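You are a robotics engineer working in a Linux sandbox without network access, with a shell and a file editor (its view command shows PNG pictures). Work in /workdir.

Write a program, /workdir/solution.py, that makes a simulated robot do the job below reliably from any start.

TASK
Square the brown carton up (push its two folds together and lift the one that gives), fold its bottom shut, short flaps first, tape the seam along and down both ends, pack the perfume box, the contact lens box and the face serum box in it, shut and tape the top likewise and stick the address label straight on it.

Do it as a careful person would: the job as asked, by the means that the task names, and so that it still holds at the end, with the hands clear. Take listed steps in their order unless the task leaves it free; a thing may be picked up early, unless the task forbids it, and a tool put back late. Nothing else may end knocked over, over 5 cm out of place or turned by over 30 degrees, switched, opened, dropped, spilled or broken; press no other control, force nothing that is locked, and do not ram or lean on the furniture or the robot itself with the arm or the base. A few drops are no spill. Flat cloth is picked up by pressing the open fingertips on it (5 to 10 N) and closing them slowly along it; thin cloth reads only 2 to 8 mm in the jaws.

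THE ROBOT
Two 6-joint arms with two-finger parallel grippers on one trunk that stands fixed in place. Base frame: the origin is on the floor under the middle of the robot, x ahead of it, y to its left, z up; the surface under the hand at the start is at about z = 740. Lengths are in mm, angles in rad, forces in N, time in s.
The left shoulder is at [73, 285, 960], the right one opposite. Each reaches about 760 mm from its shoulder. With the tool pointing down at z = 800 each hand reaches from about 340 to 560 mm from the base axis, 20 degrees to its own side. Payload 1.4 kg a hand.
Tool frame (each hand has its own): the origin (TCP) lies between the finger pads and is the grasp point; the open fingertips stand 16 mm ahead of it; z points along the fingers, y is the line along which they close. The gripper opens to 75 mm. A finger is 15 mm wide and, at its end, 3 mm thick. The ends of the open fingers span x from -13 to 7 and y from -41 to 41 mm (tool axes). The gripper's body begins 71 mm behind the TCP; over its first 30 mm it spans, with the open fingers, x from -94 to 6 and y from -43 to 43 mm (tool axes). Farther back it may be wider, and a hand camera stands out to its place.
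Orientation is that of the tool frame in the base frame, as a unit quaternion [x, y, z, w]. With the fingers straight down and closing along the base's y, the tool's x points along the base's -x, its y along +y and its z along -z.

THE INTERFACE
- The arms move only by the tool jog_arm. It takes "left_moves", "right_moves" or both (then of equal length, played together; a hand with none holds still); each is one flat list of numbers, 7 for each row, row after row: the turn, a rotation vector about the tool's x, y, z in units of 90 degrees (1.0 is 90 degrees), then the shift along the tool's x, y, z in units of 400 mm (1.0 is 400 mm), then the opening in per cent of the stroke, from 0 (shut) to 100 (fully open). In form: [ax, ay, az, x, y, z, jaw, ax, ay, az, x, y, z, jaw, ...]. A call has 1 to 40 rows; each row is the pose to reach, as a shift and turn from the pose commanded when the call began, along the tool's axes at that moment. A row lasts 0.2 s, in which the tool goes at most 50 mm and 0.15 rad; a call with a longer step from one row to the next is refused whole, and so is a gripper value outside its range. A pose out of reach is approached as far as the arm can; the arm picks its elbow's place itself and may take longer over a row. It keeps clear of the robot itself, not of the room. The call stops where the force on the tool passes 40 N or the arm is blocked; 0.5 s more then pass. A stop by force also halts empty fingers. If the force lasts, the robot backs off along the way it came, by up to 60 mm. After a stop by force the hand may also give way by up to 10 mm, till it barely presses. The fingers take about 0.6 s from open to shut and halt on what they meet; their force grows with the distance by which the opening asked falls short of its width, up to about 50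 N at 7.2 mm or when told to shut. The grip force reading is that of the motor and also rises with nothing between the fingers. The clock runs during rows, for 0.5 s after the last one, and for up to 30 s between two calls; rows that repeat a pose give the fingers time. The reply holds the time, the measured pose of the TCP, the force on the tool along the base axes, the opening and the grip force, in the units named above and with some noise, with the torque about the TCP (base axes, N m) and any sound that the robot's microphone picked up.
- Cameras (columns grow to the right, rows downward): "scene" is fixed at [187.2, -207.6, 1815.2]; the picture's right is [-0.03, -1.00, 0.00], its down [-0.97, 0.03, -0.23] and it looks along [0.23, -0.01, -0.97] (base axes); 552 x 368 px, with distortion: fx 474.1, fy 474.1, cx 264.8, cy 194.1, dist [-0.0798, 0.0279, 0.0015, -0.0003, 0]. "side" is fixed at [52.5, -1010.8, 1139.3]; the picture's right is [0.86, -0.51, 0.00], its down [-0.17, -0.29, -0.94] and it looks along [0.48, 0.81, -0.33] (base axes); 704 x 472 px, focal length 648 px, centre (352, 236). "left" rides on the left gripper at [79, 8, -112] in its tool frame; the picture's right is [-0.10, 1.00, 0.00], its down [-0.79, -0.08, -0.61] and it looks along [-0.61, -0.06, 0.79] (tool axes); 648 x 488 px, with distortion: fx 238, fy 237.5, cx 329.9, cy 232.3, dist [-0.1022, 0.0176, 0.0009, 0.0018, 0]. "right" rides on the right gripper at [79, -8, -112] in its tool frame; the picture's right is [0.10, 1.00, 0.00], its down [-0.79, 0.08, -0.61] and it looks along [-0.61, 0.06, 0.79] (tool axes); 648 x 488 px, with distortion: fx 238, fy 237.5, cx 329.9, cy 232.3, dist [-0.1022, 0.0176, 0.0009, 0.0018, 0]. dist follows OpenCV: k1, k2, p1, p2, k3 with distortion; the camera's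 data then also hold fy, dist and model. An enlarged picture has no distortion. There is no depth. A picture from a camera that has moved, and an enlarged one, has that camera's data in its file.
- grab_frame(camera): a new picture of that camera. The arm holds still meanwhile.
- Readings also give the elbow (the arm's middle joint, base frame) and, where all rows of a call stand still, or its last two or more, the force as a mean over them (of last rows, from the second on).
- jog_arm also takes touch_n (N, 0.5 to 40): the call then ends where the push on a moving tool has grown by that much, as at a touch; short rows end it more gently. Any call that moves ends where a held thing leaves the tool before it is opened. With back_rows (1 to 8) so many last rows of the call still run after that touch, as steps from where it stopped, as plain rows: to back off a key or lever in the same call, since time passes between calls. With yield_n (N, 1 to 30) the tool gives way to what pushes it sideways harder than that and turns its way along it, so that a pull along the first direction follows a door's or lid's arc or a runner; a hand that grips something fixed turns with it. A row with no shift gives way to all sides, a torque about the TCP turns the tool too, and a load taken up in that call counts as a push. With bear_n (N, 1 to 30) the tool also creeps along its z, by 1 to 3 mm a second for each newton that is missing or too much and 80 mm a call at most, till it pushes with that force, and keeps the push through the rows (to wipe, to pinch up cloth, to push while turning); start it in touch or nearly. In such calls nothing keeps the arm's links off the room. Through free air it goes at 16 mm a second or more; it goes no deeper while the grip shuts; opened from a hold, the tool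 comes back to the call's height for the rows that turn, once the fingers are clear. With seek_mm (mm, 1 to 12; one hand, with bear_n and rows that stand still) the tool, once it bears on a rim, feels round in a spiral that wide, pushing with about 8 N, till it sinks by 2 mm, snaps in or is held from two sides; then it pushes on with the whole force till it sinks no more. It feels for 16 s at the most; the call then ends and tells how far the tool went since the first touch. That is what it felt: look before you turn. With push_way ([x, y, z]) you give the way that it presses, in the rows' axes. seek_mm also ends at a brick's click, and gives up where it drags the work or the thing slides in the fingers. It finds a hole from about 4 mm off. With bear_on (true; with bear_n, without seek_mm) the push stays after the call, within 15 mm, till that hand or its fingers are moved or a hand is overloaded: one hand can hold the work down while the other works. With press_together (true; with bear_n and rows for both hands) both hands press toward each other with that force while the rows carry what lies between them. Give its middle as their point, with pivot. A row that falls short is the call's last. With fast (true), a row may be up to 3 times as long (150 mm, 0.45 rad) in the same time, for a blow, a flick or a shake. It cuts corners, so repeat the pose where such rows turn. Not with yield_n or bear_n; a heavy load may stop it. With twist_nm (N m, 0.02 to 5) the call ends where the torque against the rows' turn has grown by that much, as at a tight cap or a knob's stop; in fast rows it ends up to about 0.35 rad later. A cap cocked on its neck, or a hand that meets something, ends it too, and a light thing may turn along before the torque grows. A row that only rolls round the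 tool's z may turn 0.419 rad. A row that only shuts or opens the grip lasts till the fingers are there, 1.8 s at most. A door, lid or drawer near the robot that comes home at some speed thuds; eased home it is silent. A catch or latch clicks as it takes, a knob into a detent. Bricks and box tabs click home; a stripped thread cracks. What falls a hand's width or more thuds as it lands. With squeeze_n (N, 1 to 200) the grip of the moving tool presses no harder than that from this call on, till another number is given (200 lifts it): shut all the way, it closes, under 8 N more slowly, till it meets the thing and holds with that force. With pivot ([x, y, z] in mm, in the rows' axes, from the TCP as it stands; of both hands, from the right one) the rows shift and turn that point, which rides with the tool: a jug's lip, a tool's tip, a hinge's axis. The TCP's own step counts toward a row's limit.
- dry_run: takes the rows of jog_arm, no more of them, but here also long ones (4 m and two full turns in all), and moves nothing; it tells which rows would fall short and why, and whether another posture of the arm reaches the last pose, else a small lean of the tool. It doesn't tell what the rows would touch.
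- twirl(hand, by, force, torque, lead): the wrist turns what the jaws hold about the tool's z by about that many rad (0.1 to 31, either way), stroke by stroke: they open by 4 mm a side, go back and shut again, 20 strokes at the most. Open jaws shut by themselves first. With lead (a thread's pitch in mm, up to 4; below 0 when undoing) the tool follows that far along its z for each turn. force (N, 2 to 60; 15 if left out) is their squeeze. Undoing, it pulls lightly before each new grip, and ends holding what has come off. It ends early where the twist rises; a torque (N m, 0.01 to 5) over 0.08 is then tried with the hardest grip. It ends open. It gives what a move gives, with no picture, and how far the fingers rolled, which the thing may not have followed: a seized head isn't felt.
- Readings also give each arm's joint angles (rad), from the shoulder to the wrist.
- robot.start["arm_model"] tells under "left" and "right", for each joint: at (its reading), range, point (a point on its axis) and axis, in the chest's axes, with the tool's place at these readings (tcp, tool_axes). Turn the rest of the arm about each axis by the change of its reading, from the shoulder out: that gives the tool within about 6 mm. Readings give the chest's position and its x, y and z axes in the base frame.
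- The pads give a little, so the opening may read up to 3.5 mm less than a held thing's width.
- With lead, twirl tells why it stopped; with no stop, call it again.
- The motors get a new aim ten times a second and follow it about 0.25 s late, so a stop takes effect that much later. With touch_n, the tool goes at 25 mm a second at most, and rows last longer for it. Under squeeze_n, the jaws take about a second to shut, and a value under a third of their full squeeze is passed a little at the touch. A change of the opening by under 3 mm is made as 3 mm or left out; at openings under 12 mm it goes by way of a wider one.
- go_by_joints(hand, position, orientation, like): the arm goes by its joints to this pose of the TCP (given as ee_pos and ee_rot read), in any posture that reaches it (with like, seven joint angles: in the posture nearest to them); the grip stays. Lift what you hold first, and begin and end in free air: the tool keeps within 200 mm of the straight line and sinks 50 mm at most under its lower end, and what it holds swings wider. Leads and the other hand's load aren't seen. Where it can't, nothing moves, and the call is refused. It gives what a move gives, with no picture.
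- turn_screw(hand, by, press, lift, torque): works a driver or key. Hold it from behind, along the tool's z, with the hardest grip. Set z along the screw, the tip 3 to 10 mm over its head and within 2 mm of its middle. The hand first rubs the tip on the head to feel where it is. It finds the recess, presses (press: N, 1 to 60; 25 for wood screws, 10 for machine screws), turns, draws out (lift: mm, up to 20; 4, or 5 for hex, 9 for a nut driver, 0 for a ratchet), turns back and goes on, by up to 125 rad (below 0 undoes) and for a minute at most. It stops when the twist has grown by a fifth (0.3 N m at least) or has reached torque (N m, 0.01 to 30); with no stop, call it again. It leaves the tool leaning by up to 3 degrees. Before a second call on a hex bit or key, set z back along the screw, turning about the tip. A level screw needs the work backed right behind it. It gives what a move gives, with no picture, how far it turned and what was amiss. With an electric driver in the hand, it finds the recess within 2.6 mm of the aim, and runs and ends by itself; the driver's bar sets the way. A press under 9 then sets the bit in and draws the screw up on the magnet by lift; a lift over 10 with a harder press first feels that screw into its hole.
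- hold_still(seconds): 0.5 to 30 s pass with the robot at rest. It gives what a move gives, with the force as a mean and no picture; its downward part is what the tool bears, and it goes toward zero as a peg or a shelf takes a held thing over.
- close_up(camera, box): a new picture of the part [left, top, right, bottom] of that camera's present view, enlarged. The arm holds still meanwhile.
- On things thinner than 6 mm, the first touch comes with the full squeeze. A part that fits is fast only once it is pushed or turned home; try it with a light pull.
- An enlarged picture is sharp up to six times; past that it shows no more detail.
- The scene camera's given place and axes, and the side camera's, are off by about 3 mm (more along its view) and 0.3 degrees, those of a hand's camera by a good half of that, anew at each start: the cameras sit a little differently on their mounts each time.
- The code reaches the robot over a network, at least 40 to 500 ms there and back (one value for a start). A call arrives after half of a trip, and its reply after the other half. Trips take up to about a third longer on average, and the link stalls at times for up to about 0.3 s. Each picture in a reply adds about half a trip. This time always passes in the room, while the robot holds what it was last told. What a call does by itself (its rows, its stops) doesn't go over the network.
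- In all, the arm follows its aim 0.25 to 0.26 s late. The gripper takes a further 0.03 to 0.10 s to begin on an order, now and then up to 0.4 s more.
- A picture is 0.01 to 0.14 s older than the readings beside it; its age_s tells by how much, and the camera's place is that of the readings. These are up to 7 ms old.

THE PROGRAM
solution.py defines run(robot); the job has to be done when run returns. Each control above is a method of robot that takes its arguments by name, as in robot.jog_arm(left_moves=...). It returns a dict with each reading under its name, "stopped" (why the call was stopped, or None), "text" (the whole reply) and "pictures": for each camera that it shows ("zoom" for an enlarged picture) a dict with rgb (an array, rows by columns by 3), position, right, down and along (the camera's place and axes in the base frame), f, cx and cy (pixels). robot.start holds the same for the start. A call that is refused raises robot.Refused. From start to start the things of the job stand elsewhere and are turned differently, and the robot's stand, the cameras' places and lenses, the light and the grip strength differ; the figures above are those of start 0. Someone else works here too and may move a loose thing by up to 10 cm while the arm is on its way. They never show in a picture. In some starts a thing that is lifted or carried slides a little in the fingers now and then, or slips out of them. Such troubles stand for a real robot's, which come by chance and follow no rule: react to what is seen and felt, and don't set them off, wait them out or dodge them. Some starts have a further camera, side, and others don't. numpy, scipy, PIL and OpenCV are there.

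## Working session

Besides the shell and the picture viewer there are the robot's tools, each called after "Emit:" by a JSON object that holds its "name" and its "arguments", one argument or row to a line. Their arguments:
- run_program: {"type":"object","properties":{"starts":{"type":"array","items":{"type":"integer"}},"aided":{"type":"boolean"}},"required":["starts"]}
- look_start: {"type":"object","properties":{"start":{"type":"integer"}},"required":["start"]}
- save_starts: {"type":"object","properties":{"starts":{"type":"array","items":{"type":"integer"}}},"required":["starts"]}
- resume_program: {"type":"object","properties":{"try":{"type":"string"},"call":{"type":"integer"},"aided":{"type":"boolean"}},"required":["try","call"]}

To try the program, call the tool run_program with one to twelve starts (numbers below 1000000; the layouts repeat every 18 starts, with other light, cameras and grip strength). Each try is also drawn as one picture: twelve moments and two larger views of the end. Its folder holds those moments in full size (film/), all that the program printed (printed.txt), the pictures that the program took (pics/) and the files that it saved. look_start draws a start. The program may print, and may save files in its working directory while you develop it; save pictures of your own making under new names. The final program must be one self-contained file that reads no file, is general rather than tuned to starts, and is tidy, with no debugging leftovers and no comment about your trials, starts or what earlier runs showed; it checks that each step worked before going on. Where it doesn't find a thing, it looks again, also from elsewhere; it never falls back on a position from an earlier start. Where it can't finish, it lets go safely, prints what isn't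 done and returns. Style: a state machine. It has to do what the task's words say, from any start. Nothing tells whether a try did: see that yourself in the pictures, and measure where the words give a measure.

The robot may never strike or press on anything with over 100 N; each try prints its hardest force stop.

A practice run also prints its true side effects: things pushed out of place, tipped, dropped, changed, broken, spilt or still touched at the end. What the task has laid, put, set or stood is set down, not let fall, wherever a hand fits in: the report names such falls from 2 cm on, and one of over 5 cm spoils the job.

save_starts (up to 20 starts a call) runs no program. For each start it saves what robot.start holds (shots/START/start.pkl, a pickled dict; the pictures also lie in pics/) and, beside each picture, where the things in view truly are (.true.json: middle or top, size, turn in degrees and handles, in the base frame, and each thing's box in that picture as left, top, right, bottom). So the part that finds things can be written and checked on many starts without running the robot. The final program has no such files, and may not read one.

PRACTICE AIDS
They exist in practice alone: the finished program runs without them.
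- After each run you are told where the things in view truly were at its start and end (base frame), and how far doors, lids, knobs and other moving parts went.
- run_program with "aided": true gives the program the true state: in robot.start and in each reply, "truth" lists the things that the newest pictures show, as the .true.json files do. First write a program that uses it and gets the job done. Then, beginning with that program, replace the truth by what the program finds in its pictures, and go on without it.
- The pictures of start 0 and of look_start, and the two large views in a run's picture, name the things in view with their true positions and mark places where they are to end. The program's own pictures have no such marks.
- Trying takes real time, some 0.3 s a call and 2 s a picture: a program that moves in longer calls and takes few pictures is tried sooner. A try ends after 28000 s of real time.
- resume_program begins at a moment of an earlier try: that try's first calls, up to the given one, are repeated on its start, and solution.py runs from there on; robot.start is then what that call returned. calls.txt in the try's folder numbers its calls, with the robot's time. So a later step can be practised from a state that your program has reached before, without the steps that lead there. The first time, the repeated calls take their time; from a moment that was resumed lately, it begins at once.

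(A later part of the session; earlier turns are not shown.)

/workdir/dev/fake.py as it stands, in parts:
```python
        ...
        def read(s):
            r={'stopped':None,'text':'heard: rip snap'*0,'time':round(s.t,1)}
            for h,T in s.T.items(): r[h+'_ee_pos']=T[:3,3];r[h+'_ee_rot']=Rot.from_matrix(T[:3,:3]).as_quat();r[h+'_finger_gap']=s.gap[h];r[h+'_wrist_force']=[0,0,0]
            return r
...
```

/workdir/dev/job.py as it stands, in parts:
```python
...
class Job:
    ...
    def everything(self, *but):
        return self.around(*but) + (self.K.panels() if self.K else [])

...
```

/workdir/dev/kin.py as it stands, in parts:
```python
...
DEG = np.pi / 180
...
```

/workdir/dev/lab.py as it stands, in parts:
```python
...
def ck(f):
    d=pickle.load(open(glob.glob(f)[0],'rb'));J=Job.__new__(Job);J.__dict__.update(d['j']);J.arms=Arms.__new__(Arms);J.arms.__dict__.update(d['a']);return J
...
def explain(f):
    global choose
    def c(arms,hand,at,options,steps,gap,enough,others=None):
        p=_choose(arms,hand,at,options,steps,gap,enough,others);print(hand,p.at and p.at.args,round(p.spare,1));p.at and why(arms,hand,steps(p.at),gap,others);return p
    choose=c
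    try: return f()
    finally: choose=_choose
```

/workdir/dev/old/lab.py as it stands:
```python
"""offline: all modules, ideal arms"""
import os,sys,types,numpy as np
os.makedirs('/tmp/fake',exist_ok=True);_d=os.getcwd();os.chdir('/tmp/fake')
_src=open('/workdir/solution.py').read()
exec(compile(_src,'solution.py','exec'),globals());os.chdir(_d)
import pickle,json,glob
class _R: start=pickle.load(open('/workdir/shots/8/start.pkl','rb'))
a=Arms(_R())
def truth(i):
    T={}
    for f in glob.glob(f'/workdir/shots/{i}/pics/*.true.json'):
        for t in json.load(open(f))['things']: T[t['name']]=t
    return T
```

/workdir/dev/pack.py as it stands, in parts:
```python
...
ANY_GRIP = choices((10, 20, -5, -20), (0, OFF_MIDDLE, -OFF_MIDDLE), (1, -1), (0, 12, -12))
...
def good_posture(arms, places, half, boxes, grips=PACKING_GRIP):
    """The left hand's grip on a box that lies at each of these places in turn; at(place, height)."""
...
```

Emit:
{"name": "run_program", "arguments": {
  "starts": [36,38,40,41,42,43,45,46,47,53],
  "aided": true
}}

```text
start 36: the program ran to its end; ended at 126 s after 123 calls; force stops 0; side effects: none; picture: runs/083_start36/film.png
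truly, at the start (base frame, mm): brown carton middle [452.0, -280.0, 742.0], turned -75.0 degrees; perfume box middle [316.0, 31.0, 758.0], turned -53.0 degrees; brown carton inside top [409.0, -292.0, 818.0], turned -75.0 degrees; contact lens box middle [225.0, -164.0, 753.0], turned 95.0 degrees; face serum box middle [253.0, 154.0, 757.0], turned -68.0 degrees; address label middle [507.0, -85.0, 815.0], turned -71.0 degrees; brown carton left bottom flap middle [362.0, -273.0, 748.0], turned to 0.0 degrees (shut 90.0, open 0.0); brown carton front bottom flap middle [366.0, -303.0, 742.0], turned to 0.1 degrees (shut 90.0, open 0.0); brown carton left wall middle [444.0, -251.0, 748.0], turned to 2.0 degrees (shut 90.0, open 0.0); brown carton back bottom flap middle [405.0, -448.0, 751.0], turned to 0.0 degrees (shut 90.0, open 0.0); label feeder middle [539.0, -74.0, 777.0], turned -71.0 degrees; brown carton left top flap middle [526.0, -229.0, 748.0], turned to 0.0 degrees (shut 90.0, open 0.0); brown carton right bottom flap middle [417.0, -476.0, 744.0], turned to -0.0 degrees (shut 90.0, open 0.0); brown carton front top flap middle [538.0, -257.0, 742.0], turned to 0.0 degrees (shut 90.0, open 0.0); brown carton back wall middle [491.0, -425.0, 751.0], turned to 178.0 degrees (shut 90.0, open 0.0); brown carton back top flap middle [577.0, -402.0, 751.0], turned to -0.1 degrees (shut 90.0, open 0.0)
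truly, at the end (base frame, mm): brown carton middle [452.0, -280.0, 742.0], turned -75.0 degrees; perfume box middle [316.0, 31.0, 758.0], turned -53.0 degrees; brown carton inside top [409.0, -292.0, 818.0], turned -75.0 degrees; contact lens box middle [225.0, -164.0, 753.0], turned 95.0 degrees; face serum box middle [253.0, 154.0, 757.0], turned -68.0 degrees; address label middle [507.0, -85.0, 815.0], turned -71.0 degrees; red tape gun middle [436.0, -618.0, 769.0], turned 9.0 degrees; brown carton back bottom flap middle [405.0, -448.0, 751.0], turned to 0.0 degrees (shut 90.0, open 0.0); brown carton right bottom flap middle [417.0, -476.0, 744.0], turned to -0.0 degrees (shut 90.0, open 0.0); folded pyjama top middle [370.0, 847.0, 771.0], turned -89.0 degrees; folded pyjama top middle [361.0, 850.0, 750.0], turned -91.0 degrees; brown carton front bottom flap middle [366.0, -303.0, 742.0], turned to 0.1 degrees (shut 90.0, open 0.0); brown carton back wall middle [491.0, -425.0, 751.0], turned to 178.0 degrees (shut 90.0, open 0.0)
truly, parts that move: brown carton left bottom flap turns from 90 (shut) to 0 (open) degrees: 0 at the start, 0 to 0 on the way, 0 at the end; brown carton front bottom flap turns from 90 (shut) to 0 (open) degrees: 0.1 at the start, 0.1 to 0.1 on the way, 0.1 at the end; brown carton left wall turns from 90 (shut) to 0 (open) degrees: 2 at the start, 2 to 2 on the way, 2 at the end; brown carton back bottom flap turns from 90 (shut) to 0 (open) degrees: 0 at the start, 0 to 0 on the way, 0 at the end; brown carton left top flap turns from 90 (shut) to 0 (open) degrees: 0 at the start, 0 to 0 on the way, 0 at the end; brown carton right bottom flap turns from 90 (shut) to 0 (open) degrees: -0 at the start, -0 to -0 on the way,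 -0 at the end; brown carton front top flap turns from 90 (shut) to 0 (open) degrees: 0 at the start, 0 to 0 on the way, 0 at the end; brown carton back wall turns from 90 (shut) to 0 (open) degrees: 178 at the start, 178 to 178 on the way, 178 at the end
clear_table: no room to take the contact lens box
clear_table: no room to take the contact lens box
clear_table: no room to take the contact lens box
clear_table: no room to take the contact lens box
clear_table: no room to take the contact lens box
clear_table: I didn't manage to move the contact lens box aside

start 38: the program ran to its end; ended at 983 s after 516 calls; force stops 0; side effects: none; picture: runs/083_start38/film.png
truly, at the start (base frame, mm): brown carton middle [487.0, -170.0, 742.0], turned -74.0 degrees; perfume box middle [297.0, -29.0, 758.0], turned -116.0 degrees; brown carton inside top [445.0, -182.0, 818.0], turned -74.0 degrees; contact lens box middle [491.0, 220.0, 753.0], turned -151.0 degrees; face serum box middle [327.0, 208.0, 757.0], turned 24.0 degrees; address label middle [548.0, 67.0, 815.0], turned -116.0 degrees; brown carton left bottom flap middle [397.0, -164.0, 748.0], turned to 0.0 degrees (shut 90.0, open 0.0); brown carton front bottom flap middle [402.0, -194.0, 742.0], turned to 0.0 degrees (shut 90.0, open 0.0); brown carton left wall middle [479.0, -141.0, 748.0], turned to 2.0 degrees (shut 90.0, open 0.0); label feeder middle [578.0, 53.0, 777.0], turned -116.0 degrees; brown carton back bottom flap middle [444.0, -339.0, 751.0], turned to 0.0 degrees (shut 90.0, open 0.0); brown carton left top flap middle [561.0, -117.0, 748.0], turned to 0.0 degrees (shut 90.0, open 0.0); brown carton front top flap middle [573.0, -145.0, 742.0], turned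 to 0.0 degrees (shut 90.0, open 0.0); brown carton right bottom flap middle [456.0, -366.0, 744.0], turned to -0.0 degrees (shut 90.0, open 0.0); brown carton back wall middle [529.0, -314.0, 751.0], turned to 178.0 degrees (shut 90.0, open 0.0); brown carton right wall middle [537.0, -343.0, 744.0], turned to 2.0 degrees (shut 90.0, open 0.0)
truly, at the end (base frame, mm): brown carton middle [346.0, -198.0, 866.0], turned -40.0 degrees; perfume box middle [333.0, 303.0, 758.0], turned -179.0 degrees; brown carton inside top [395.0, -139.0, 911.0], turned -40.0 degrees; contact lens box middle [491.0, 220.0, 753.0], turned -151.0 degrees; face serum box middle [327.0, 208.0, 757.0], turned 24.0 degrees; address label middle [548.0, 67.0, 815.0], turned -116.0 degrees; red tape gun middle [467.0, -544.0, 769.0], turned 26.0 degrees
truly, parts that move: brown carton left bottom flap turns from 90 (shut) to 0 (open) degrees: 0 at the start, 0 to 138.2 on the way, 90 at the end; brown carton front bottom flap turns from 90 (shut) to 0 (open) degrees: 0 at the start, -26.1 to 90.3 on the way, 90.3 at the end; brown carton left wall turns from 90 (shut) to 0 (open) degrees: 2 at the start, 2 to 135 on the way, 89.2 at the end; brown carton back bottom flap turns from 90 (shut) to 0 (open) degrees: 0 at the start, -42.6 to 90.3 on the way, 90.3 at the end; brown carton left top flap turns from 90 (shut) to 0 (open) degrees: 0 at the start, 0 to 0 on the way, 0 at the end; brown carton front top flap turns from 90 (shut) to 0 (open) degrees: 0 at the start, -0.8 to 5.6 on the way, 0.8 at the end; brown carton right bottom flap turns from 90 (shut) to 0 (open) degrees: -0 at the start, -0 to 145.8 on the way, 90 at the end; brown carton back wall turns from 90 (shut) to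 0 (open) degrees: 178 at the start, 45 to 178 on the way, 90.8 at the end
fold_shorts: an arm fell short of its way
turn_over: no room to carry the carton
turn_over: no room to carry the carton
turn_over: no room to carry the carton
turn_over: no room to carry the carton
turn_over: no room to carry the carton
turn_over: no room to carry the carton
turn_over: no room to carry the carton
turn_over: I didn't manage to turn the carton over

start 40: the program ran to its end; ended at 989 s after 596 calls; force stops 0; side effects: lp gun is still touched; picture: runs/083_start40/film.png
truly, at the start (base frame, mm): brown carton middle [400.0, -65.0, 742.0], turned -90.0 degrees; perfume box middle [291.0, 92.0, 758.0], turned -92.0 degrees; brown carton inside top [355.0, -65.0, 818.0], turned -90.0 degrees; contact lens box middle [376.0, 371.0, 753.0], turned 158.0 degrees; face serum box middle [350.0, 230.0, 757.0], turned 111.0 degrees; address label middle [498.0, 150.0, 815.0], turned -90.0 degrees; brown carton front bottom flap middle [311.0, -65.0, 742.0], turned to 0.0 degrees (shut 90.0, open 0.0); brown carton left bottom flap middle [315.0, -35.0, 748.0], turned to 0.0 degrees (shut 90.0, open 0.0); brown carton left wall middle [400.0, -35.0, 748.0], turned to 2.0 degrees (shut 90.0, open 0.0); brown carton back bottom flap middle [311.0, -215.0, 751.0], turned to 0.0 degrees (shut 90.0, open 0.0); brown carton back wall middle [400.0, -215.0, 751.0], turned to 178.0 degrees (shut 90.0, open 0.0); brown carton right bottom flap middle [315.0, -245.0, 744.0], turned to -0.0 degrees (shut 90.0, open 0.0); label feeder middle [531.0, 150.0, 777.0], turned -90.0 degrees; brown carton right wall middle [400.0, -245.0, 744.0], turned to 2.0 degrees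 (shut 90.0, open 0.0); brown carton left top flap middle [485.0, -35.0, 748.0], turned to 0.0 degrees (shut 90.0, open 0.0); brown carton front top flap middle [489.0, -65.0, 742.0], turned to 0.0 degrees (shut 90.0, open 0.0)
truly, at the end (base frame, mm): brown carton middle [305.0, -186.0, 866.0], turned -51.0 degrees; perfume box middle [281.0, 166.0, 758.0], turned -89.0 degrees; brown carton inside top [365.0, -138.0, 911.0], turned -51.0 degrees; contact lens box middle [376.0, 371.0, 753.0], turned 158.0 degrees; face serum box middle [350.0, 230.0, 757.0], turned 111.0 degrees; address label middle [498.0, 150.0, 815.0], turned -90.0 degrees; red tape gun middle [347.0, -532.0, 1059.0], turned 36.0 degrees; brown carton left bottom flap middle [323.0, -86.0, 913.0], turned to 90.0 degrees (shut 90.0, open 0.0); brown carton back bottom flap middle [397.0, -116.0, 917.0], turned to 90.3 degrees (shut 90.0, open 0.0); brown carton back wall middle [427.0, -92.0, 866.0], turned to 91.2 degrees (shut 90.0, open 0.0); brown carton left wall middle [299.0, -55.0, 866.0], turned to 88.8 degrees (shut 90.0, open 0.0); brown carton front bottom flap middle [335.0, -162.0, 917.0], turned to 90.3 degrees (shut 90.0, open 0.0); brown carton right bottom flap middle [410.0, -192.0, 913.0], turned to 90.0 degrees (shut 90.0, open 0.0); brown carton left top flap middle [299.0, -55.0, 782.0], turned to -0.7 degrees (shut 90.0, open 0.0); brown carton back top flap middle [427.0, -91.0, 778.0], turned to -0.3 degrees (shut 90.0, open 0.0); label feeder middle [531.0, 150.0, 777.0], turned -90.0 degrees
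truly, parts that move: brown carton front bottom flap turns from 90 (shut) to 0 (open) degrees: 0 at the start, -25 to 90.3 on the way, 90.3 at the end; brown carton left bottom flap turns from 90 (shut) to 0 (open) degrees: 0 at the start, 0 to 140.3 on the way, 90 at the end; brown carton left wall turns from 90 (shut) to 0 (open) degrees: 2 at the start, 2 to 135 on the way, 88.8 at the end; brown carton back bottom flap turns from 90 (shut) to 0 (open) degrees: 0 at the start, -16.9 to 90.3 on the way, 90.3 at the end; brown carton back wall turns from 90 (shut) to 0 (open) degrees: 178 at the start, 45 to 178 on the way, 91.2 at the end; brown carton right bottom flap turns from 90 (shut) to 0 (open) degrees: -0 at the start, -0 to 142.6 on the way, 90 at the end; brown carton right wall turns from 90 (shut) to 0 (open) degrees: 2 at the start, 2 to 135 on the way, 88.8 at the end; brown carton left top flap turns from 90 (shut) to 0 (open) degrees: 0 at the start, -0.8 to 0 on the way, -0.7 at the end
clear_table: the perfume box left the hand
clear_table: the fingers missed the perfume box
clear_table: the fingers missed the perfume box
The tape on the bottom isn't whole; I lay another strip.
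tape: the tape gun isn't where it was
tape: the roller didn't get round the corner

start 41: the program ran to its end; ended at 1521 s after 826 calls; force stops 1, the hardest at 58 N; side effects: none; picture: runs/083_start41/film.png
truly, at the start (base frame, mm): brown carton middle [482.0, -193.0, 742.0], turned -110.0 degrees; perfume box middle [390.0, 8.0, 758.0], turned -28.0 degrees; brown carton inside top [440.0, -177.0, 818.0], turned -110.0 degrees; contact lens box middle [523.0, 156.0, 753.0], turned 92.0 degrees; face serum box middle [328.0, 189.0, 757.0], turned -17.0 degrees; address label middle [508.0, 10.0, 815.0], turned -90.0 degrees; brown carton front bottom flap middle [398.0, -162.0, 742.0], turned to 0.0 degrees (shut 90.0, open 0.0); brown carton left bottom flap middle [412.0, -135.0, 748.0], turned to 0.0 degrees (shut 90.0, open 0.0); brown carton back bottom flap middle [347.0, -303.0, 751.0], turned to 0.0 degrees (shut 90.0, open 0.0); brown carton left wall middle [492.0, -164.0, 748.0], turned to 2.0 degrees (shut 90.0, open 0.0); brown carton right bottom flap middle [340.0, -333.0, 744.0], turned to -0.0 degrees (shut 90.0, open 0.0); brown carton back wall middle [430.0, -333.0, 751.0], turned to 178.0 degrees (shut 90.0, open 0.0); brown carton right wall middle [420.0, -362.0, 744.0], turned to 2.0 degrees (shut 90.0, open 0.0); brown carton left top flap middle [572.0, -193.0, 748.0], turned to 0.0 degrees (shut 90.0, open 0.0); brown carton front top flap middle [565.0, -223.0, 742.0], turned to 0.0 degrees (shut 90.0, open 0.0); brown carton back top flap middle [514.0, -364.0, 751.0], turned to 0.0 degrees (shut 90.0, open 0.0)
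truly, at the end (base frame, mm): brown carton middle [450.0, -225.0, 792.0], turned -63.0 degrees; perfume box middle [389.0, -263.0, 765.0], turned 116.0 degrees; brown carton inside top [382.0, -260.0, 748.0], turned -63.0 degrees; contact lens box middle [339.0, -292.0, 760.0], turned 117.0 degrees; face serum box middle [437.0, -242.0, 764.0], turned 117.0 degrees; address label middle [352.0, -279.0, 845.0], turned -153.0 degrees; brown carton back wall middle [315.0, -298.0, 792.0], turned to 91.0 degrees (shut 90.0, open 0.0); brown carton back top flap middle [349.0, -280.0, 843.0], turned to 90.2 degrees (shut 90.0, open 0.0); brown carton right top flap middle [413.0, -323.0, 839.0], turned to 89.9 degrees (shut 90.0, open 0.0); brown carton right wall middle [431.0, -356.0, 792.0], turned to 89.0 degrees (shut 90.0, open 0.0); brown carton back bottom flap middle [349.0, -280.0, 742.0], turned to 90.0 degrees (shut 90.0, open 0.0); brown carton right bottom flap middle [413.0, -323.0, 745.0], turned to 89.7 degrees (shut 90.0, open 0.0); red tape gun middle [531.0, -568.0, 769.0], turned 34.0 degrees
truly, parts that move: brown carton front bottom flap turns from 90 (shut) to 0 (open) degrees: 0 at the start, -23.2 to 90.3 on the way, 90 at the end; brown carton left bottom flap turns from 90 (shut) to 0 (open) degrees: 0 at the start, 0 to 137.4 on the way, 89.7 at the end; brown carton back bottom flap turns from 90 (shut) to 0 (open) degrees: 0 at the start, -27.9 to 90.3 on the way, 90 at the end; brown carton left wall turns from 90 (shut) to 0 (open) degrees: 2 at the start, 2 to 135 on the way, 89 at the end; brown carton right bottom flap turns from 90 (shut) to 0 (open) degrees: -0 at the start, -0 to 143.8 on the way, 89.7 at the end; brown carton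 back wall turns from 90 (shut) to 0 (open) degrees: 178 at the start, 45 to 178 on the way, 91 at the end; brown carton right wall turns from 90 (shut) to 0 (open) degrees: 2 at the start, 2 to 135 on the way, 89 at the end; brown carton left top flap turns from 90 (shut) to 0 (open) degrees: 0 at the start, -1.4 to 138.7 on the way, 89.9 at the end
clear_table: the fingers missed the perfume box
lay_ready: an arm fell short of its way

start 42: the program ran to its end; ended at 1385 s after 668 calls; force stops 11, the hardest at 56 N; side effects: none; picture: runs/083_start42/film.png
truly, at the start (base frame, mm): brown carton middle [343.0, -190.0, 742.0], turned -95.0 degrees; perfume box middle [325.0, 132.0, 758.0], turned -164.0 degrees; brown carton inside top [299.0, -186.0, 818.0], turned -95.0 degrees; contact lens box middle [422.0, 24.0, 753.0], turned 85.0 degrees; face serum box middle [423.0, 293.0, 757.0], turned -72.0 degrees; address label middle [528.0, 90.0, 815.0], turned -81.0 degrees; brown carton left wall middle [346.0, -160.0, 748.0], turned to 2.0 degrees (shut 90.0, open 0.0); brown carton left bottom flap middle [261.0, -153.0, 748.0], turned to 0.0 degrees (shut 90.0, open 0.0); brown carton front bottom flap middle [255.0, -182.0, 742.0], turned to 0.0 degrees (shut 90.0, open 0.0); brown carton left top flap middle [430.0, -168.0, 748.0], turned to 0.0 degrees (shut 90.0, open 0.0); brown carton front top flap middle [432.0, -198.0, 742.0], turned to 0.0 degrees (shut 90.0, open 0.0); brown carton back wall middle [330.0, -340.0, 751.0], turned to 178.0 degrees (shut 90.0, open 0.0); brown carton back bottom flap middle [241.0, -332.0, 751.0], turned to 0.0 degrees (shut 90.0, open 0.0); brown carton back top flap middle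 [418.0, -348.0, 751.0], turned to 0.0 degrees (shut 90.0, open 0.0); brown carton right wall middle [327.0, -370.0, 744.0], turned to 2.0 degrees (shut 90.0, open 0.0); brown carton right bottom flap middle [242.0, -362.0, 744.0], turned to -0.0 degrees (shut 90.0, open 0.0)
truly, at the end (base frame, mm): brown carton middle [661.0, -94.0, 792.0], turned -87.0 degrees; perfume box middle [592.0, -122.0, 770.0], turned -105.0 degrees; brown carton inside top [585.0, -98.0, 748.0], turned -87.0 degrees; contact lens box middle [552.0, -49.0, 760.0], turned -94.0 degrees; face serum box middle [636.0, -37.0, 764.0], turned 94.0 degrees; address label middle [527.0, 94.0, 815.0], turned -83.0 degrees; red tape gun middle [435.0, -571.0, 769.0], turned 21.0 degrees
truly, parts that move: brown carton left wall turns from 90 (shut) to 0 (open) degrees: 2 at the start, 2 to 134.1 on the way, 88.9 at the end; brown carton left bottom flap turns from 90 (shut) to 0 (open) degrees: 0 at the start, 0 to 136.3 on the way, 89.7 at the end; brown carton front bottom flap turns from 90 (shut) to 0 (open) degrees: 0 at the start, -23.5 to 90.3 on the way, 90 at the end; brown carton left top flap turns from 90 (shut) to 0 (open) degrees: 0 at the start, -1.2 to 136.9 on the way, 81.4 at the end; brown carton front top flap turns from 90 (shut) to 0 (open) degrees: 0 at the start, -14.9 to 5.3 on the way, -0.8 at the end; brown carton back wall turns from 90 (shut) to 0 (open) degrees: 178 at the start, 45.9 to 178 on the way, 91.1 at the end; brown carton back bottom flap turns from 90 (shut) to 0 (open) degrees: 0 at the start, -46.8 to 90.3 on the way, 90 at the end; brown carton back top flap turns from 90 (shut) to 0 (open) degrees: 0 at the start, -21.6 to 5 on the way, -2.3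 at the end
clear_table: the fingers missed the contact lens box
fold_shorts: an arm fell short of its way
pack: the carton has been moved
fold_longs: the left hand was stopped on its way: stopped in row 8 (left hand): the held thing left the tool; the commanded pose is now the measured one
fold_longs: the left hand was stopped on its way: stopped in row 8 (left hand): the held thing left the tool; the commanded pose is now the measured one
fold_longs: no room to carry the carton
fold_longs: no room to carry the carton
fold_longs: I didn't manage to fold the near long flap of the top

start 43: the program ran to its end; ended at 1467 s after 807 calls; force stops 0; side effects: none; picture: runs/083_start43/film.png
truly, at the start (base frame, mm): brown carton middle [400.0, -65.0, 742.0], turned -90.0 degrees; perfume box middle [387.0, 112.0, 758.0], turned 179.0 degrees; brown carton inside top [355.0, -65.0, 818.0], turned -90.0 degrees; contact lens box middle [488.0, 273.0, 753.0], turned 177.0 degrees; face serum box middle [404.0, 296.0, 757.0], turned -89.0 degrees; address label middle [498.0, 150.0, 815.0], turned -90.0 degrees; brown carton left bottom flap middle [315.0, -35.0, 748.0], turned to 0.0 degrees (shut 90.0, open 0.0); brown carton front bottom flap middle [311.0, -65.0, 742.0], turned to 0.0 degrees (shut 90.0, open 0.0); brown carton left wall middle [400.0, -35.0, 748.0], turned to 2.0 degrees (shut 90.0, open 0.0); brown carton back bottom flap middle [311.0, -215.0, 751.0], turned to 0.0 degrees (shut 90.0, open 0.0); label feeder middle [531.0, 150.0, 777.0], turned -90.0 degrees; brown carton right bottom flap middle [315.0, -245.0, 744.0], turned to -0.0 degrees (shut 90.0, open 0.0); brown carton back wall middle [400.0, -215.0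, 751.0], turned to 178.0 degrees (shut 90.0, open 0.0); brown carton left top flap middle [485.0, -35.0, 748.0], turned to 0.0 degrees (shut 90.0, open 0.0); brown carton right wall middle [400.0, -245.0, 744.0], turned to 2.0 degrees (shut 90.0, open 0.0); brown carton front top flap middle [489.0, -65.0, 742.0], turned to 0.0 degrees (shut 90.0, open 0.0)
truly, at the end (base frame, mm): brown carton middle [426.0, -40.0, 792.0], turned -53.0 degrees; perfume box middle [381.0, -90.0, 764.0], turned -55.0 degrees; brown carton inside top [365.0, -86.0, 748.0], turned -53.0 degrees; contact lens box middle [327.0, -122.0, 760.0], turned -52.0 degrees; face serum box middle [416.0, -59.0, 764.0], turned -52.0 degrees; address label middle [343.0, -111.0, 845.0], turned -141.0 degrees; red tape gun middle [425.0, -474.0, 769.0], turned 10.0 degrees
truly, parts that move: brown carton left bottom flap turns from 90 (shut) to 0 (open) degrees: 0 at the start, 0 to 140.4 on the way, 89.7 at the end; brown carton front bottom flap turns from 90 (shut) to 0 (open) degrees: 0 at the start, -22.9 to 90.3 on the way, 90 at the end; brown carton left wall turns from 90 (shut) to 0 (open) degrees: 2 at the start, 2 to 135 on the way, 90.2 at the end; brown carton back bottom flap turns from 90 (shut) to 0 (open) degrees: 0 at the start, -30.2 to 90.3 on the way, 90 at the end; brown carton right bottom flap turns from 90 (shut) to 0 (open) degrees: -0 at the start, -0 to 141.9 on the way, 89.7 at the end; brown carton back wall turns from 90 (shut) to 0 (open) degrees: 178 at the start, 45 to 178 on the way, 89.8 at the end; brown carton left top flap turns from 90 (shut) to 0 (open) degrees: 0 at the start, 0 to 140.7 on the way, 90 at the end; brown carton right wall turns from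 90 (shut) to 0 (open) degrees: 2 at the start, 2 to 135 on the way, 90.2 at the end

start 45: the program ran to its end; ended at 1114 s after 620 calls; force stops 0; side effects: none; picture: runs/083_start45/film.png
truly, at the start (base frame, mm): brown carton middle [379.0, -207.0, 742.0], turned -80.0 degrees; perfume box middle [392.0, 32.0, 758.0], turned -9.0 degrees; brown carton inside top [335.0, -214.0, 818.0], turned -80.0 degrees; contact lens box middle [308.0, 148.0, 753.0], turned 18.0 degrees; face serum box middle [498.0, 141.0, 757.0], turned -77.0 degrees; address label middle [508.0, -18.0, 815.0], turned -83.0 degrees; brown carton left bottom flap middle [290.0, -192.0, 748.0], turned to 0.0 degrees (shut 90.0, open 0.0); brown carton front bottom flap middle [292.0, -222.0, 742.0], turned to 0.0 degrees (shut 90.0, open 0.0); brown carton left wall middle [374.0, -177.0, 748.0], turned to 2.0 degrees (shut 90.0, open 0.0); brown carton back bottom flap middle [317.0, -370.0, 751.0], turned to 0.0 degrees (shut 90.0, open 0.0); brown carton back wall middle [405.0, -354.0, 751.0], turned to 178.0 degrees (shut 90.0, open 0.0); brown carton left top flap middle [458.0, -162.0, 748.0], turned to 0.0 degrees (shut 90.0, open 0.0); brown carton front top flap middle [467.0, -191.0, 742.0], turned to 0.0 degrees (shut 90.0, open 0.0); brown carton right bottom flap middle [327.0, -398.0, 744.0], turned to -0.0 degrees (shut 90.0, open 0.0); brown carton right wall middle [410.0, -384.0, 744.0], turned to 2.0 degrees (shut 90.0, open 0.0); brown carton back top flap middle [493.0, -339.0, 751.0], turned to 0.0 degrees (shut 90.0, open 0.0)
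truly, at the end (base frame, mm): brown carton middle [482.0, -189.0, 792.0], turned -109.0 degrees; perfume box middle [434.0, 225.0, 758.0], turned 31.0 degrees; brown carton inside top [410.0, -164.0, 748.0], turned -109.0 degrees; contact lens box middle [308.0, 148.0, 753.0], turned 18.0 degrees; face serum box middle [275.0, 216.0, 757.0], turned -179.0 degrees; address label middle [508.0, -18.0, 815.0], turned -83.0 degrees; red tape gun middle [484.0, -597.0, 769.0], turned 26.0 degrees; brown carton right top flap middle [374.0, -264.0, 877.0], turned to 0.8 degrees (shut 90.0, open 0.0); brown carton right wall middle [374.0, -265.0, 792.0], turned to 89.5 degrees (shut 90.0, open 0.0); folded pyjama top middle [420.0, 897.0, 771.0], turned -89.0 degrees
truly, parts that move: brown carton left bottom flap turns from 90 (shut) to 0 (open) degrees: 0 at the start, 0 to 135.2 on the way, 89.8 at the end; brown carton front bottom flap turns from 90 (shut) to 0 (open) degrees: 0 at the start, -23.7 to 90.3 on the way, 90.1 at the end; brown carton left wall turns from 90 (shut) to 0 (open) degrees: 2 at the start, 2 to 132.6 on the way, 89.5 at the end; brown carton back bottom flap turns from 90 (shut) to 0 (open) degrees: 0 at the start, -38.5 to 90.3 on the way, 90.2 at the end; brown carton back wall turns from 90 (shut) to 0 (open) degrees: 178 at the start, 47.4 to 178 on the way, 90.5 at the end; brown carton left top flap turns from 90 (shut) to 0 (open) degrees: 0 at the start, -0.6 to 0 on the way, -0.6 at the end; brown carton front top flap turns from 90 (shut) to 0 (open) degrees: 0 at the start, -0.9 to 5.4 on the way, 0.5 at the end; brown carton right bottom flap turns from 90 (shut) to 0 (open) degrees: -0 at the start, -0 to 145.2 on the way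, 89.9 at the end
fold_shorts: an arm fell short of its way
pack: the carton didn't get to its place
pack: the carton didn't get to its place
pack: no room to take the carton by a flap
pack: no room to take the carton by a flap
pack: no room to take the carton by a flap
pack: I didn't manage to pack the face serum box

start 46: the program ran to its end; ended at 1359 s after 800 calls; force stops 0; side effects: none; picture: runs/083_start46/film.png
truly, at the start (base frame, mm): brown carton middle [389.0, -74.0, 742.0], turned -124.0 degrees; perfume box middle [240.0, 118.0, 758.0], turned 168.0 degrees; brown carton inside top [353.0, -49.0, 818.0], turned -124.0 degrees; contact lens box middle [336.0, 159.0, 753.0], turned -84.0 degrees; face serum box middle [448.0, 312.0, 757.0], turned 167.0 degrees; address label middle [482.0, 176.0, 815.0], turned -94.0 degrees; brown carton back bottom flap middle [231.0, -148.0, 751.0], turned to 0.0 degrees (shut 90.0, open 0.0); brown carton front bottom flap middle [316.0, -24.0, 742.0], turned to 0.0 degrees (shut 90.0, open 0.0); label feeder middle [515.0, 173.0, 777.0], turned -94.0 degrees; brown carton left bottom flap middle [336.0, -1.0, 748.0], turned to 0.0 degrees (shut 90.0, open 0.0); brown carton right bottom flap middle [218.0, -175.0, 744.0], turned to -0.0 degrees (shut 90.0, open 0.0); brown carton back wall middle [305.0, -198.0, 751.0], turned to 178.0 degrees (shut 90.0, open 0.0); brown carton left wall middle [407.0, -49.0, 748.0], turned to 2.0 degrees (shut 90.0, open 0.0); brown carton right wall middle [288.0, -223.0, 744.0], turned to 2.0 degrees (shut 90.0, open 0.0); brown carton left top flap middle [477.0, -97.0, 748.0], turned to 0.0 degrees (shut 90.0, open 0.0); brown carton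 back top flap middle [378.0, -248.0, 751.0], turned to 0.0 degrees (shut 90.0, open 0.0)
truly, at the end (base frame, mm): brown carton middle [419.0, -90.0, 792.0], turned -50.0 degrees; perfume box middle [370.0, -137.0, 765.0], turned -52.0 degrees; brown carton inside top [359.0, -139.0, 748.0], turned -50.0 degrees; contact lens box middle [324.0, -177.0, 760.0], turned -52.0 degrees; face serum box middle [410.0, -109.0, 764.0], turned -50.0 degrees; address label middle [335.0, -165.0, 846.0], turned -139.0 degrees; red tape gun middle [374.0, -430.0, 769.0], turned 0.0 degrees
truly, parts that move: brown carton back bottom flap turns from 90 (shut) to 0 (open) degrees: 0 at the start, -21 to 90.3 on the way, 90 at the end; brown carton front bottom flap turns from 90 (shut) to 0 (open) degrees: 0 at the start, -25.2 to 90.3 on the way, 90 at the end; brown carton left bottom flap turns from 90 (shut) to 0 (open) degrees: 0 at the start, 0 to 139.3 on the way, 89.7 at the end; brown carton right bottom flap turns from 90 (shut) to 0 (open) degrees: -0 at the start, -0 to 143 on the way, 89.7 at the end; brown carton back wall turns from 90 (shut) to 0 (open) degrees: 178 at the start, 45 to 178 on the way, 91.2 at the end; brown carton left wall turns from 90 (shut) to 0 (open) degrees: 2 at the start, 2 to 135 on the way, 88.8 at the end; brown carton right wall turns from 90 (shut) to 0 (open) degrees: 2 at the start, 2 to 135 on the way, 88.8 at the end; brown carton left top flap turns from 90 (shut) to 0 (open) degrees: 0 at the start, -1.5 to 138 on the way, 89.9 at the end

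start 47: the program ran to its end; ended at 158 s after 105 calls; force stops 0; side effects: none; picture: runs/083_start47/film.png
truly, at the start (base frame, mm): brown carton middle [440.0, -175.0, 742.0], turned -86.0 degrees; perfume box middle [399.0, 2.0, 758.0], turned -91.0 degrees; brown carton inside top [396.0, -178.0, 818.0], turned -86.0 degrees; contact lens box middle [464.0, 203.0, 753.0], turned -175.0 degrees; face serum box middle [294.0, 295.0, 757.0], turned 16.0 degrees; address label middle [498.0, 100.0, 815.0], turned -90.0 degrees; brown carton left bottom flap middle [354.0, -151.0, 748.0], turned to 0.0 degrees (shut 90.0, open 0.0); brown carton front bottom flap middle [352.0, -181.0, 742.0], turned to 0.0 degrees (shut 90.0, open 0.0); brown carton left wall middle [438.0, -145.0, 748.0], turned to 2.0 degrees (shut 90.0, open 0.0); brown carton back bottom flap middle [363.0, -331.0, 751.0], turned to 0.0 degrees (shut 90.0, open 0.0); brown carton left top flap middle [523.0, -138.0, 748.0], turned to 0.0 degrees (shut 90.0, open 0.0); brown carton front top flap middle [529.0, -168.0, 742.0], turned to 0.0 degrees (shut 90.0, open 0.0); brown carton back wall middle [451.0, -324.0, 751.0], turned to 178.0 degrees (shut 90.0, open 0.0); brown carton right bottom flap middle [369.0, -360.0, 744.0], turned to -0.0 degrees (shut 90.0, open 0.0); brown carton right wall middle [454.0, -354.0, 744.0], turned to 2.0 degrees (shut 90.0, open 0.0); brown carton back top flap middle [540.0, -318.0, 751.0], turned to 0.0 degrees (shut 90.0, open 0.0)
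truly, at the end (base frame, mm): brown carton middle [440.0, -175.0, 742.0], turned -86.0 degrees; perfume box middle [448.0, 50.0, 758.0], turned -93.0 degrees; brown carton inside top [396.0, -178.0, 818.0], turned -86.0 degrees; contact lens box middle [464.0, 203.0, 753.0], turned -175.0 degrees; face serum box middle [294.0, 295.0, 757.0], turned 16.0 degrees; address label middle [498.0, 100.0, 815.0], turned -90.0 degrees; label feeder middle [531.0, 100.0, 777.0], turned -90.0 degrees; brown carton left wall middle [438.0, -145.0, 748.0], turned to 2.0 degrees (shut 90.0, open 0.0); brown carton left top flap middle [523.0, -138.0, 748.0], turned to 0.0 degrees (shut 90.0, open 0.0); brown carton left bottom flap middle [354.0, -151.0, 748.0], turned to 0.0 degrees (shut 90.0, open 0.0); brown carton front top flap middle [529.0, -168.0, 742.0], turned to 0.0 degrees (shut 90.0, open 0.0); brown carton front bottom flap middle [352.0, -181.0, 742.0], turned to 0.0 degrees (shut 90.0, open 0.0); brown carton back wall middle [451.0, -324.0, 751.0], turned to 178.0 degrees (shut 90.0, open 0.0); red tape gun middle [424.0, -526.0, 769.0], turned 10.0 degrees; brown carton back top flap middle [540.0, -318.0, 751.0], turned to 0.0 degrees (shut 90.0, open 0.0); brown carton back bottom flap middle [363.0, -331.0, 751.0], turned to 0.0 degrees (shut 90.0, open 0.0)
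truly, parts that move: brown carton left bottom flap turns from 90 (shut) to 0 (open) degrees: 0 at the start, 0 to 0 on the way, 0 at the end; brown carton front bottom flap turns from 90 (shut) to 0 (open) degrees: 0 at the start, 0 to 0 on the way, 0 at the end; brown carton left wall turns from 90 (shut) to 0 (open) degrees: 2 at the start, 2 to 2 on the way, 2 at the end; brown carton back bottom flap turns from 90 (shut) to 0 (open) degrees: 0 at the start, 0 to 0 on the way, 0 at the end; brown carton left top flap turns from 90 (shut) to 0 (open) degrees: 0 at the start, 0 to 0 on the way, 0 at the end; brown carton front top flap turns from 90 (shut) to 0 (open) degrees: 0 at the start, 0 to 0 on the way, 0 at the end; brown carton back wall turns from 90 (shut) to 0 (open) degrees: 178 at the start, 178 to 178 on the way, 178 at the end; brown carton right bottom flap turns from 90 (shut) to 0 (open) degrees: -0 at the start, -0 to -0 on the way, -0 at the end
clear_table: the fingers missed the perfume box
clear_table: the fingers missed the perfume box
clear_table: the perfume box left the hand

start 53: the program ran to its end; ended at 1675 s after 910 calls; force stops 0; side effects: none; picture: runs/083_start53/film.png
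truly, at the start (base frame, mm): brown carton middle [449.0, -274.0, 742.0], turned -55.0 degrees; perfume box middle [331.0, -109.0, 758.0], turned 164.0 degrees; brown carton inside top [412.0, -299.0, 818.0], turned -55.0 degrees; contact lens box middle [344.0, 150.0, 753.0], turned 179.0 degrees; face serum box middle [427.0, -47.0, 757.0], turned 95.0 degrees; address label middle [533.0, -17.0, 815.0], turned -108.0 degrees; brown carton left bottom flap middle [362.0, -298.0, 748.0], turned to 0.0 degrees (shut 90.0, open 0.0); brown carton front bottom flap middle [376.0, -325.0, 742.0], turned to 0.1 degrees (shut 90.0, open 0.0); brown carton left wall middle [432.0, -249.0, 748.0], turned to 2.0 degrees (shut 90.0, open 0.0); brown carton back bottom flap middle [462.0, -448.0, 751.0], turned to 0.0 degrees (shut 90.0, open 0.0); brown carton right bottom flap middle [482.0, -470.0, 744.0], turned to -0.0 degrees (shut 90.0, open 0.0); brown carton back wall middle [535.0, -397.0, 751.0], turned to 178.0 degrees (shut 90.0, open 0.0); brown carton left top flap middle [502.0, -201.0, 748.0], turned to 0.0 degrees (shut 90.0, open 0.0); brown carton right wall middle [552.0, -422.0, 744.0], turned to 2.0 degrees (shut 90.0, open 0.0); brown carton front top flap middle [522.0, -223.0, 742.0], turned to 0.0 degrees (shut 90.0, open 0.0); brown carton back top flap middle [608.0, -347.0, 751.0], turned to -0.1 degrees (shut 90.0, open 0.0)
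truly, at the end (base frame, mm): brown carton middle [452.0, -116.0, 792.0], turned -43.0 degrees; perfume box middle [409.0, -168.0, 765.0], turned 138.0 degrees; brown carton inside top [400.0, -172.0, 748.0], turned -43.0 degrees; contact lens box middle [371.0, -215.0, 760.0], turned -41.0 degrees; face serum box middle [444.0, -134.0, 764.0], turned -43.0 degrees; address label middle [383.0, -202.0, 845.0], turned -132.0 degrees; red tape gun middle [476.0, -697.0, 769.0], turned 12.0 degrees; folded pyjama top middle [420.0, 847.0, 771.0], turned -89.0 degrees; folded pyjama top middle [412.0, 850.0, 750.0], turned -91.0 degrees
truly, parts that move: brown carton left bottom flap turns from 90 (shut) to 0 (open) degrees: 0 at the start, 0 to 134.1 on the way, 89.7 at the end; brown carton front bottom flap turns from 90 (shut) to 0 (open) degrees: 0.1 at the start, -22.7 to 90.3 on the way, 90 at the end; brown carton left wall turns from 90 (shut) to 0 (open) degrees: 2 at the start, 2 to 135 on the way, 89.1 at the end; brown carton back bottom flap turns from 90 (shut) to 0 (open) degrees: 0 at the start, -49.1 to 90.3 on the way, 90 at the end; brown carton right bottom flap turns from 90 (shut) to 0 (open) degrees: -0 at the start, -0 to 147 on the way, 89.7 at the end; brown carton back wall turns from 90 (shut) to 0 (open) degrees: 178 at the start, 45 to 178 on the way, 90.9 at the end; brown carton left top flap turns from 90 (shut) to 0 (open) degrees: 0 at the start, -1.4 to 137.2 on the way, 89.9 at the end; brown carton right wall turns from 90 (shut) to 0 (open) degrees: 2 at the start, 2 to 135 on the way, 89.1 at the end
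fold_shorts: an arm fell short of its way
fold_shorts: an arm fell short of its way
turn_over: the left hand was stopped on its way: stopped in row 5 (left hand): the arm was blocked (forearm on the robot's body); the commanded pose is now the measured one
```

```bash
cd /workdir; for s in 47 40; do echo "== $s"; grep -v "^    true\|  . seen\|  . fold \|  . rip\|  . roller" runs/083_start$s/log.txt | cut -c1-210 | awk '/clear_table/{f=1} f' | head -90; done
```

```text
== 47
clear_table n=49 t=67 cpu=6
  . aside perfume box [330. 170.] 4
  . good perfume box [-0.9  5.1] [44. 23. 18.] 1.0
  . gripped 51.4
!! clear_table the fingers missed the perfume box ['put_aside', 'take', 'pick'] 56
  . TROUBLE clear_table the fingers missed the perfume box
  . flat [ 442.3 -177. ] 4.3 0.76
clear_table n=72 t=100 cpu=8
  . aside perfume box [330. 170.] 4
  . good perfume box [-1.   4.6] [44. 23. 18.] 1.0
  . gripped 22.6
!! clear_table the fingers missed the perfume box ['put_aside', 'take', 'pick'] 79
  . TROUBLE clear_table the fingers missed the perfume box
  . flat [ 442.3 -177. ] 4.3 0.76
clear_table n=95 t=134 cpu=10
  . aside perfume box [330. 170.] 3.4
  . good perfume box [1.  5.1] [44. 23. 18.] 0.84
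  . gripped 50.9
   TEXT[103] stopped in row 5 (left hand): the held thing left the tool; the commanded pose is now the measured one
!! clear_table the perfume box left the hand ['put_aside', 'take', 'pick'] 103
  . TROUBLE clear_table the perfume box left the hand
END 156.6 taping the bottom, packing the face serum box, packing the contact lens box, packing the perfume box, taping the top, the label, putting the tape gun back
== 40
clear_table n=49 t=65 cpu=6
  . aside perfume box [440. 260.] -0.2
  . good perfume box [1.5 2.4] [44. 23. 18.] 1.0
  . gripped 49.7
   TEXT[57] stopped in row 3 (left hand): the held thing left the tool; the commanded pose is now the measured one
!! clear_table the perfume box left the hand ['put_aside', 'take', 'pick'] 57
  . TROUBLE clear_table the perfume box left the hand
  . flat [395.  -62.3] -0.19 0.76
clear_table n=78 t=102 cpu=8
  . aside perfume box [440. 260.] -0.21
  . good perfume box [1.6 2.5] [44. 23. 18.] 1.0
  . gripped 51.1
!! clear_table the fingers missed the perfume box ['put_aside', 'take', 'pick'] 85
  . TROUBLE clear_table the fingers missed the perfume box
  . flat [395.  -62.3] -0.19 0.76
clear_table n=101 t=130 cpu=11
  . aside perfume box [440. 260.] -0.25
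  . good perfume box [1.5 2.5] [44. 23. 18.] 1.0
  . gripped 37.1
!! clear_table the fingers missed the perfume box ['put_aside', 'take', 'pick'] 108
  . TROUBLE clear_table the fingers missed the perfume box
  . flat [395.  -62.3] -0.19 0.75
clear_table n=122 t=160 cpu=13
  . aside perfume box [280. 170.] 3.6
  . good perfume box [1.2 3.6] [44. 23. 18.] 1.0
  . gripped 46.1
clear_table n=138 t=192 cpu=14
  . gun goal 18.0 [ 0.  -4.1] 6
  . gun [ 409.  -477.4] 0.55
lay_ready n=154 t=215 cpu=14
  . flat [394.9 -62.3] -0.18 0.76
  . place 320 -183 L yaw -0 skew 2 [0 0 0 0] 5.9
  . slid [-6.9 -0.8 -1.3] [-6.4 -2.9  2.3]
lay_ready n=179 t=252 cpu=19
  . flat [ 317.8 -109.2] -0.24 0.69
square n=183 t=260 cpu=20
  . touch [-112.5  -21.7    1.3] [268.4 -18.8   2.4]
  . pushed 9.3 19 [-110.1  -20.9    3.5] [238.4 -19.5   8. ] 21.2
  . pushed 10.6 23 [-104.5  -17.2    4. ] [242.4 -19.9  11.3] 21.2
stand_up n=257 t=369 cpu=23
  . place 380 -140 S yaw -8 skew 94 [0 0 0 0] 3.6
  . by flap left [40 55 40  1] 5.6
  . carried [ 2.5 -0.1  2. ]
  . down [ 1.4 -1.7  5.2] [ 3.9 -2.4  5.2]
stand_up n=268 t=404 cpu=31
  . pinch left 2.9 [1.2 0.  1.4]
  . splayed [-18.    4.6  -4. ] [20.4 -2.4  8.4]
  . short 45 [-2.7 -5.7 -0.5] [ 0.6  7.1 -6.9]
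  . short 90 [-6.8  1.3  3.9] [ 1.3  2.1 -5.7]
  . short 150.0 [-4.8  7.9  5. ] [ 0.5 -2.4 -7.4]
fold_shorts n=292 t=473 cpu=34
  . pinch right 2.9 [-0.9  0.2  0.5]
  . short 45 [-1.5  6.1 -0.2] [-0.8 -3.8 -3.2]
  . short 90 [-8.   4.3  3.2] [ 1.3 -2.5 -3.9]
  . short 150.0 [-3.2 -7.8  4.7] [ 0.9  2.2 -4.8]
fold_shorts n=311 t=529 cpu=36
  . pinch left 2.9 [-0.1  1.2 -0.3]
  . long 12 [ 3.4 -0.7  3.6] [ 3.5 -1.9  3.9]
  . long 24 [ 4.7 -2.2  5.3] [ 1.4 -1.4  2.3]
  . long 36 [ 3.7 -2.3  4.9] [-0.7 -0.3  0.6]
  . long 48 [ 2.7 -0.9  4.5] [-0.6  1.1  0.3]
  . long 60 [ 1.1 -0.8  3.7] [-1.  -0.3 -0.2]
  . long 70 [ 0.5 -0.4  3.7] [-0.1  0.1  0.4]
  . long 78.0 [ 0.  -0.1  3.7] [-0.3  0.3  0.4]
  . long 78.0 [-0.1 -0.   3.1] [-0.1  0.  -0.7]
fold_longs n=333 t=574 cpu=38
  . pinch left 2.9 [ 0.8 -0.4  0.8]
  . long 12 [ 0.5 -0.   1.7] [-0.6  0.4  1. ]
  . long 24 [-0.8  0.3  2.9] [-1.4  0.5  1.3]
  . long 36 [-1.6 -0.7  3.3] [-1.  -0.8  0.9]
  . long 48 [-1.8 -1.9  3.5] [-0.4 -1.1  0.5]
  . long 60 [-1.5 -1.   3.5] [-0.   1.1  0.5]
  . long 70 [-1.3 -0.7  3.8] [0.1 0.3 0.4]
  . long 78.0 [-1.  -0.6  3.9] [0.1 0.2 0.1]
  . long 78.0 [-0.9 -0.4  3.8] [ 0.1  0.2 -0. ]
fold_longs n=355 t=619 cpu=40
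  . place 365 -140 S yaw 38 skew 89 [44 87 45 87] 6
  . carry [0] 0 [-1.  1.  1.] [-2.1  0.   0.1]
  . carry [0] 14.0 [-0.2 -1.9  3.1] [-3.7  4.   2.3]
  . carry [1] 14.0 [-1.1 -1.5  0.3] [-3.4  4.4  0.5]
  . carry [2, 3] 14.0 [ 0.  -3.6  3.8] [-1.7  3.9  0.6]
  . carry range(4, 5) 14.0 [-0.2 -2.6  5.5] [-2.3  4.9  0.3]
  . carry [-1] 0 [-0.3 -0.4  0.4] [0.3 0.3 1.3]
  . carry [-1] 0 [-0.  -0.8 -0.1] [0.2 0.7 0.4]
  . gun [ 422.4 -471.4] 0.74
  . grip [ 0.   0.1  0.  -0.2  1.2 -0.5]
  . flat [-0.6 -1.8 -2.7] [  1.2   6.4 -10.1]
  .rip
  .rip
  .rip
```

```bash
cd /workdir; cat > /tmp/x.py <<'E'
exec(open('/workdir/dev/lab.py').read())
for s,n,name,S in ((47,49,'perfume box',(330,170)),(40,49,'perfume box',(440,260)),(41,49,'perfume box',None),(42,49,'contact lens box',None),(36,None,'contact lens box',None)):
    f=sorted(glob.glob(f'/workdir/runs/083_start{s}/clear_table_*.ck'),key=lambda f:int(f.split('_')[-1][:-3]))
    J=ck(f[0]);B,half=J.goods[name];print(s,B[:2,3],round(np.arctan2(B[1,0],B[0,0])/DEG))
    explain(lambda: good_posture(J.arms,[B],half,J.everything(name),ANY_GRIP))
E
python3 /tmp/x.py; grep -h "aside\|gripped" runs/083_start{36,38,41,42,43,45,46,53}/log.txt | tr '\n' ' ' | sed 's/  \. //g'; tail -12 runs/083_start47/calls.txt | cut -c1-200; ls runs/083_start47
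```

```text
47 [401.4  -0.9] 89
left ((10, 30.0, 1, 0),) 8
  0 reach 45 j3 avoid 21(box4,ball11) touch 34(box0,ball0) own 158 
  1 reach 22 j3 avoid 35(box5,ball0) touch 104(box0,ball0) own 158 
40 [287.   92.6] 89
left ((10, 0, 1, 0),) 8
  0 reach 89 j3 avoid 30(box13,ball7) touch 34(box0,ball0) own 45 
  1 reach 62 j3 avoid 88(box13,ball1) touch 104(box0,ball0) own 45 
41 [386.6   9.4] 152
left ((-20, 0, 1, 0),) 8
  0 reach 130 j2 avoid 9(box5,ball14) touch 51(box0,ball0) own 86 
  1 reach 105 j3 avoid 41(box5,ball1) touch 121(box0,ball0) own 95 
42 [423.3  18.8] 85
left ((10, 30.0, 1, 0),) 8
  0 reach 44 j3 avoid 8(box5,ball11) touch 28(box0,ball0) own 168 
  1 reach 22 j3 avoid 20(box5,ball0) touch 98(box0,ball0) own 167 
36 [ 234.7 -157.8] 95
left ((-20, -30.0, 1, 12),) -1.3
  0 reach 48 j3 avoid 37(box10,ball4) touch 35(box0,ball0) own -1 
  1 reach 34 j3 avoid 79(box13,ball1) touch 105(box0,ball0) own 4 
aside contact lens box [385. 170.] -2.3 !! clear_table no room to take the contact lens box ['put_aside', 'take', 'need'] 51 aside contact lens box [385. 170.] -2.3 !! clear_table no room to take the contact lens box ['put_aside', 'take', 'need'] 66 aside contact lens box [385. 170.] -2.3 !! clear_table no room to take the contact lens box ['put_aside', 'take', 'need'] 81 aside contact lens box [385. 170.] -2.3 !! clear_table no room to take the contact lens box ['put_aside', 'take', 'need'] 94 aside contact lens box [385. 170.] -2.3 !! clear_table no room to take the contact lens box ['put_aside', 'take', 'need'] 107 !! clear_table I didn't manage to move the contact lens box aside ['attempt'] 119 TROUBLE clear_table I didn't manage to move the contact lens box aside aside perfume box [330. 305.] 4 gripped 46.0 aside perfume box [330. 305.] 4 gripped 0.0 !! clear_table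 the fingers missed the perfume box ['put_aside', 'take', 'pick'] 56 aside perfume box [330. 305.] 3.4 gripped 50.8 gripped 33.6 gripped 43.5 gripped 46.0 aside contact lens box [330. 215.] 2.9 gripped 0.0 !! clear_table the fingers missed the contact lens box ['put_aside', 'take', 'pick'] 56 aside contact lens box [330. 215.] 2.9 gripped 47.0 gripped 34.2 gripped 43.3 gripped 46.1 gripped 46.2 aside face serum box [330. 215.] 4 gripped 34.2 gripped 33.3 aside contact lens box [330. 215.] 4 gripped 46.7 gripped 43.5 aside perfume box [330. 170.] 4 gripped 46.1 gripped 45.8 aside face serum box [280. 215.] 3.5 gripped 36.8 aside perfume box [440. 215.] 4 gripped 46.0 aside perfume box [330. 260.] 1.0 gripped 46.1 gripped 33.6 aside contact lens box [330. 350.] 4 gripped 46.4 gripped 43.5 gripped 46.1 aside face serum box [330. 215.] 1.4 gripped 33.9 aside perfume box [495. 170.] 4 gripped 45.9 gripped 33.6 gripped 43.4 gripped 46.2 94 139.6 s grab_frame
95 140.3 s close_up
96 140.8 s grab_frame
97 142.4 s jog_arm
98 148.3 s jog_arm
99 148.6 s grab_frame
100 151.0 s jog_arm
101 152.0 s jog_arm
102 154.9 s jog_arm
103 156.6 s jog_arm
104 156.9 s close_up
105 157.3 s close_up
calibrate_21.ck
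calibrate_38.ck
calibrate_4.ck
calls.txt
clear_table_49.ck
clear_table_72.ck
clear_table_95.ck
film
film.png
find_flat_0.ck
log.txt
pics
printed.txt
solution.py
v001_trouble.png
v002_trouble.png
v003_trouble.png
v004_trouble.png
v005_end.png
v006_end.png
```

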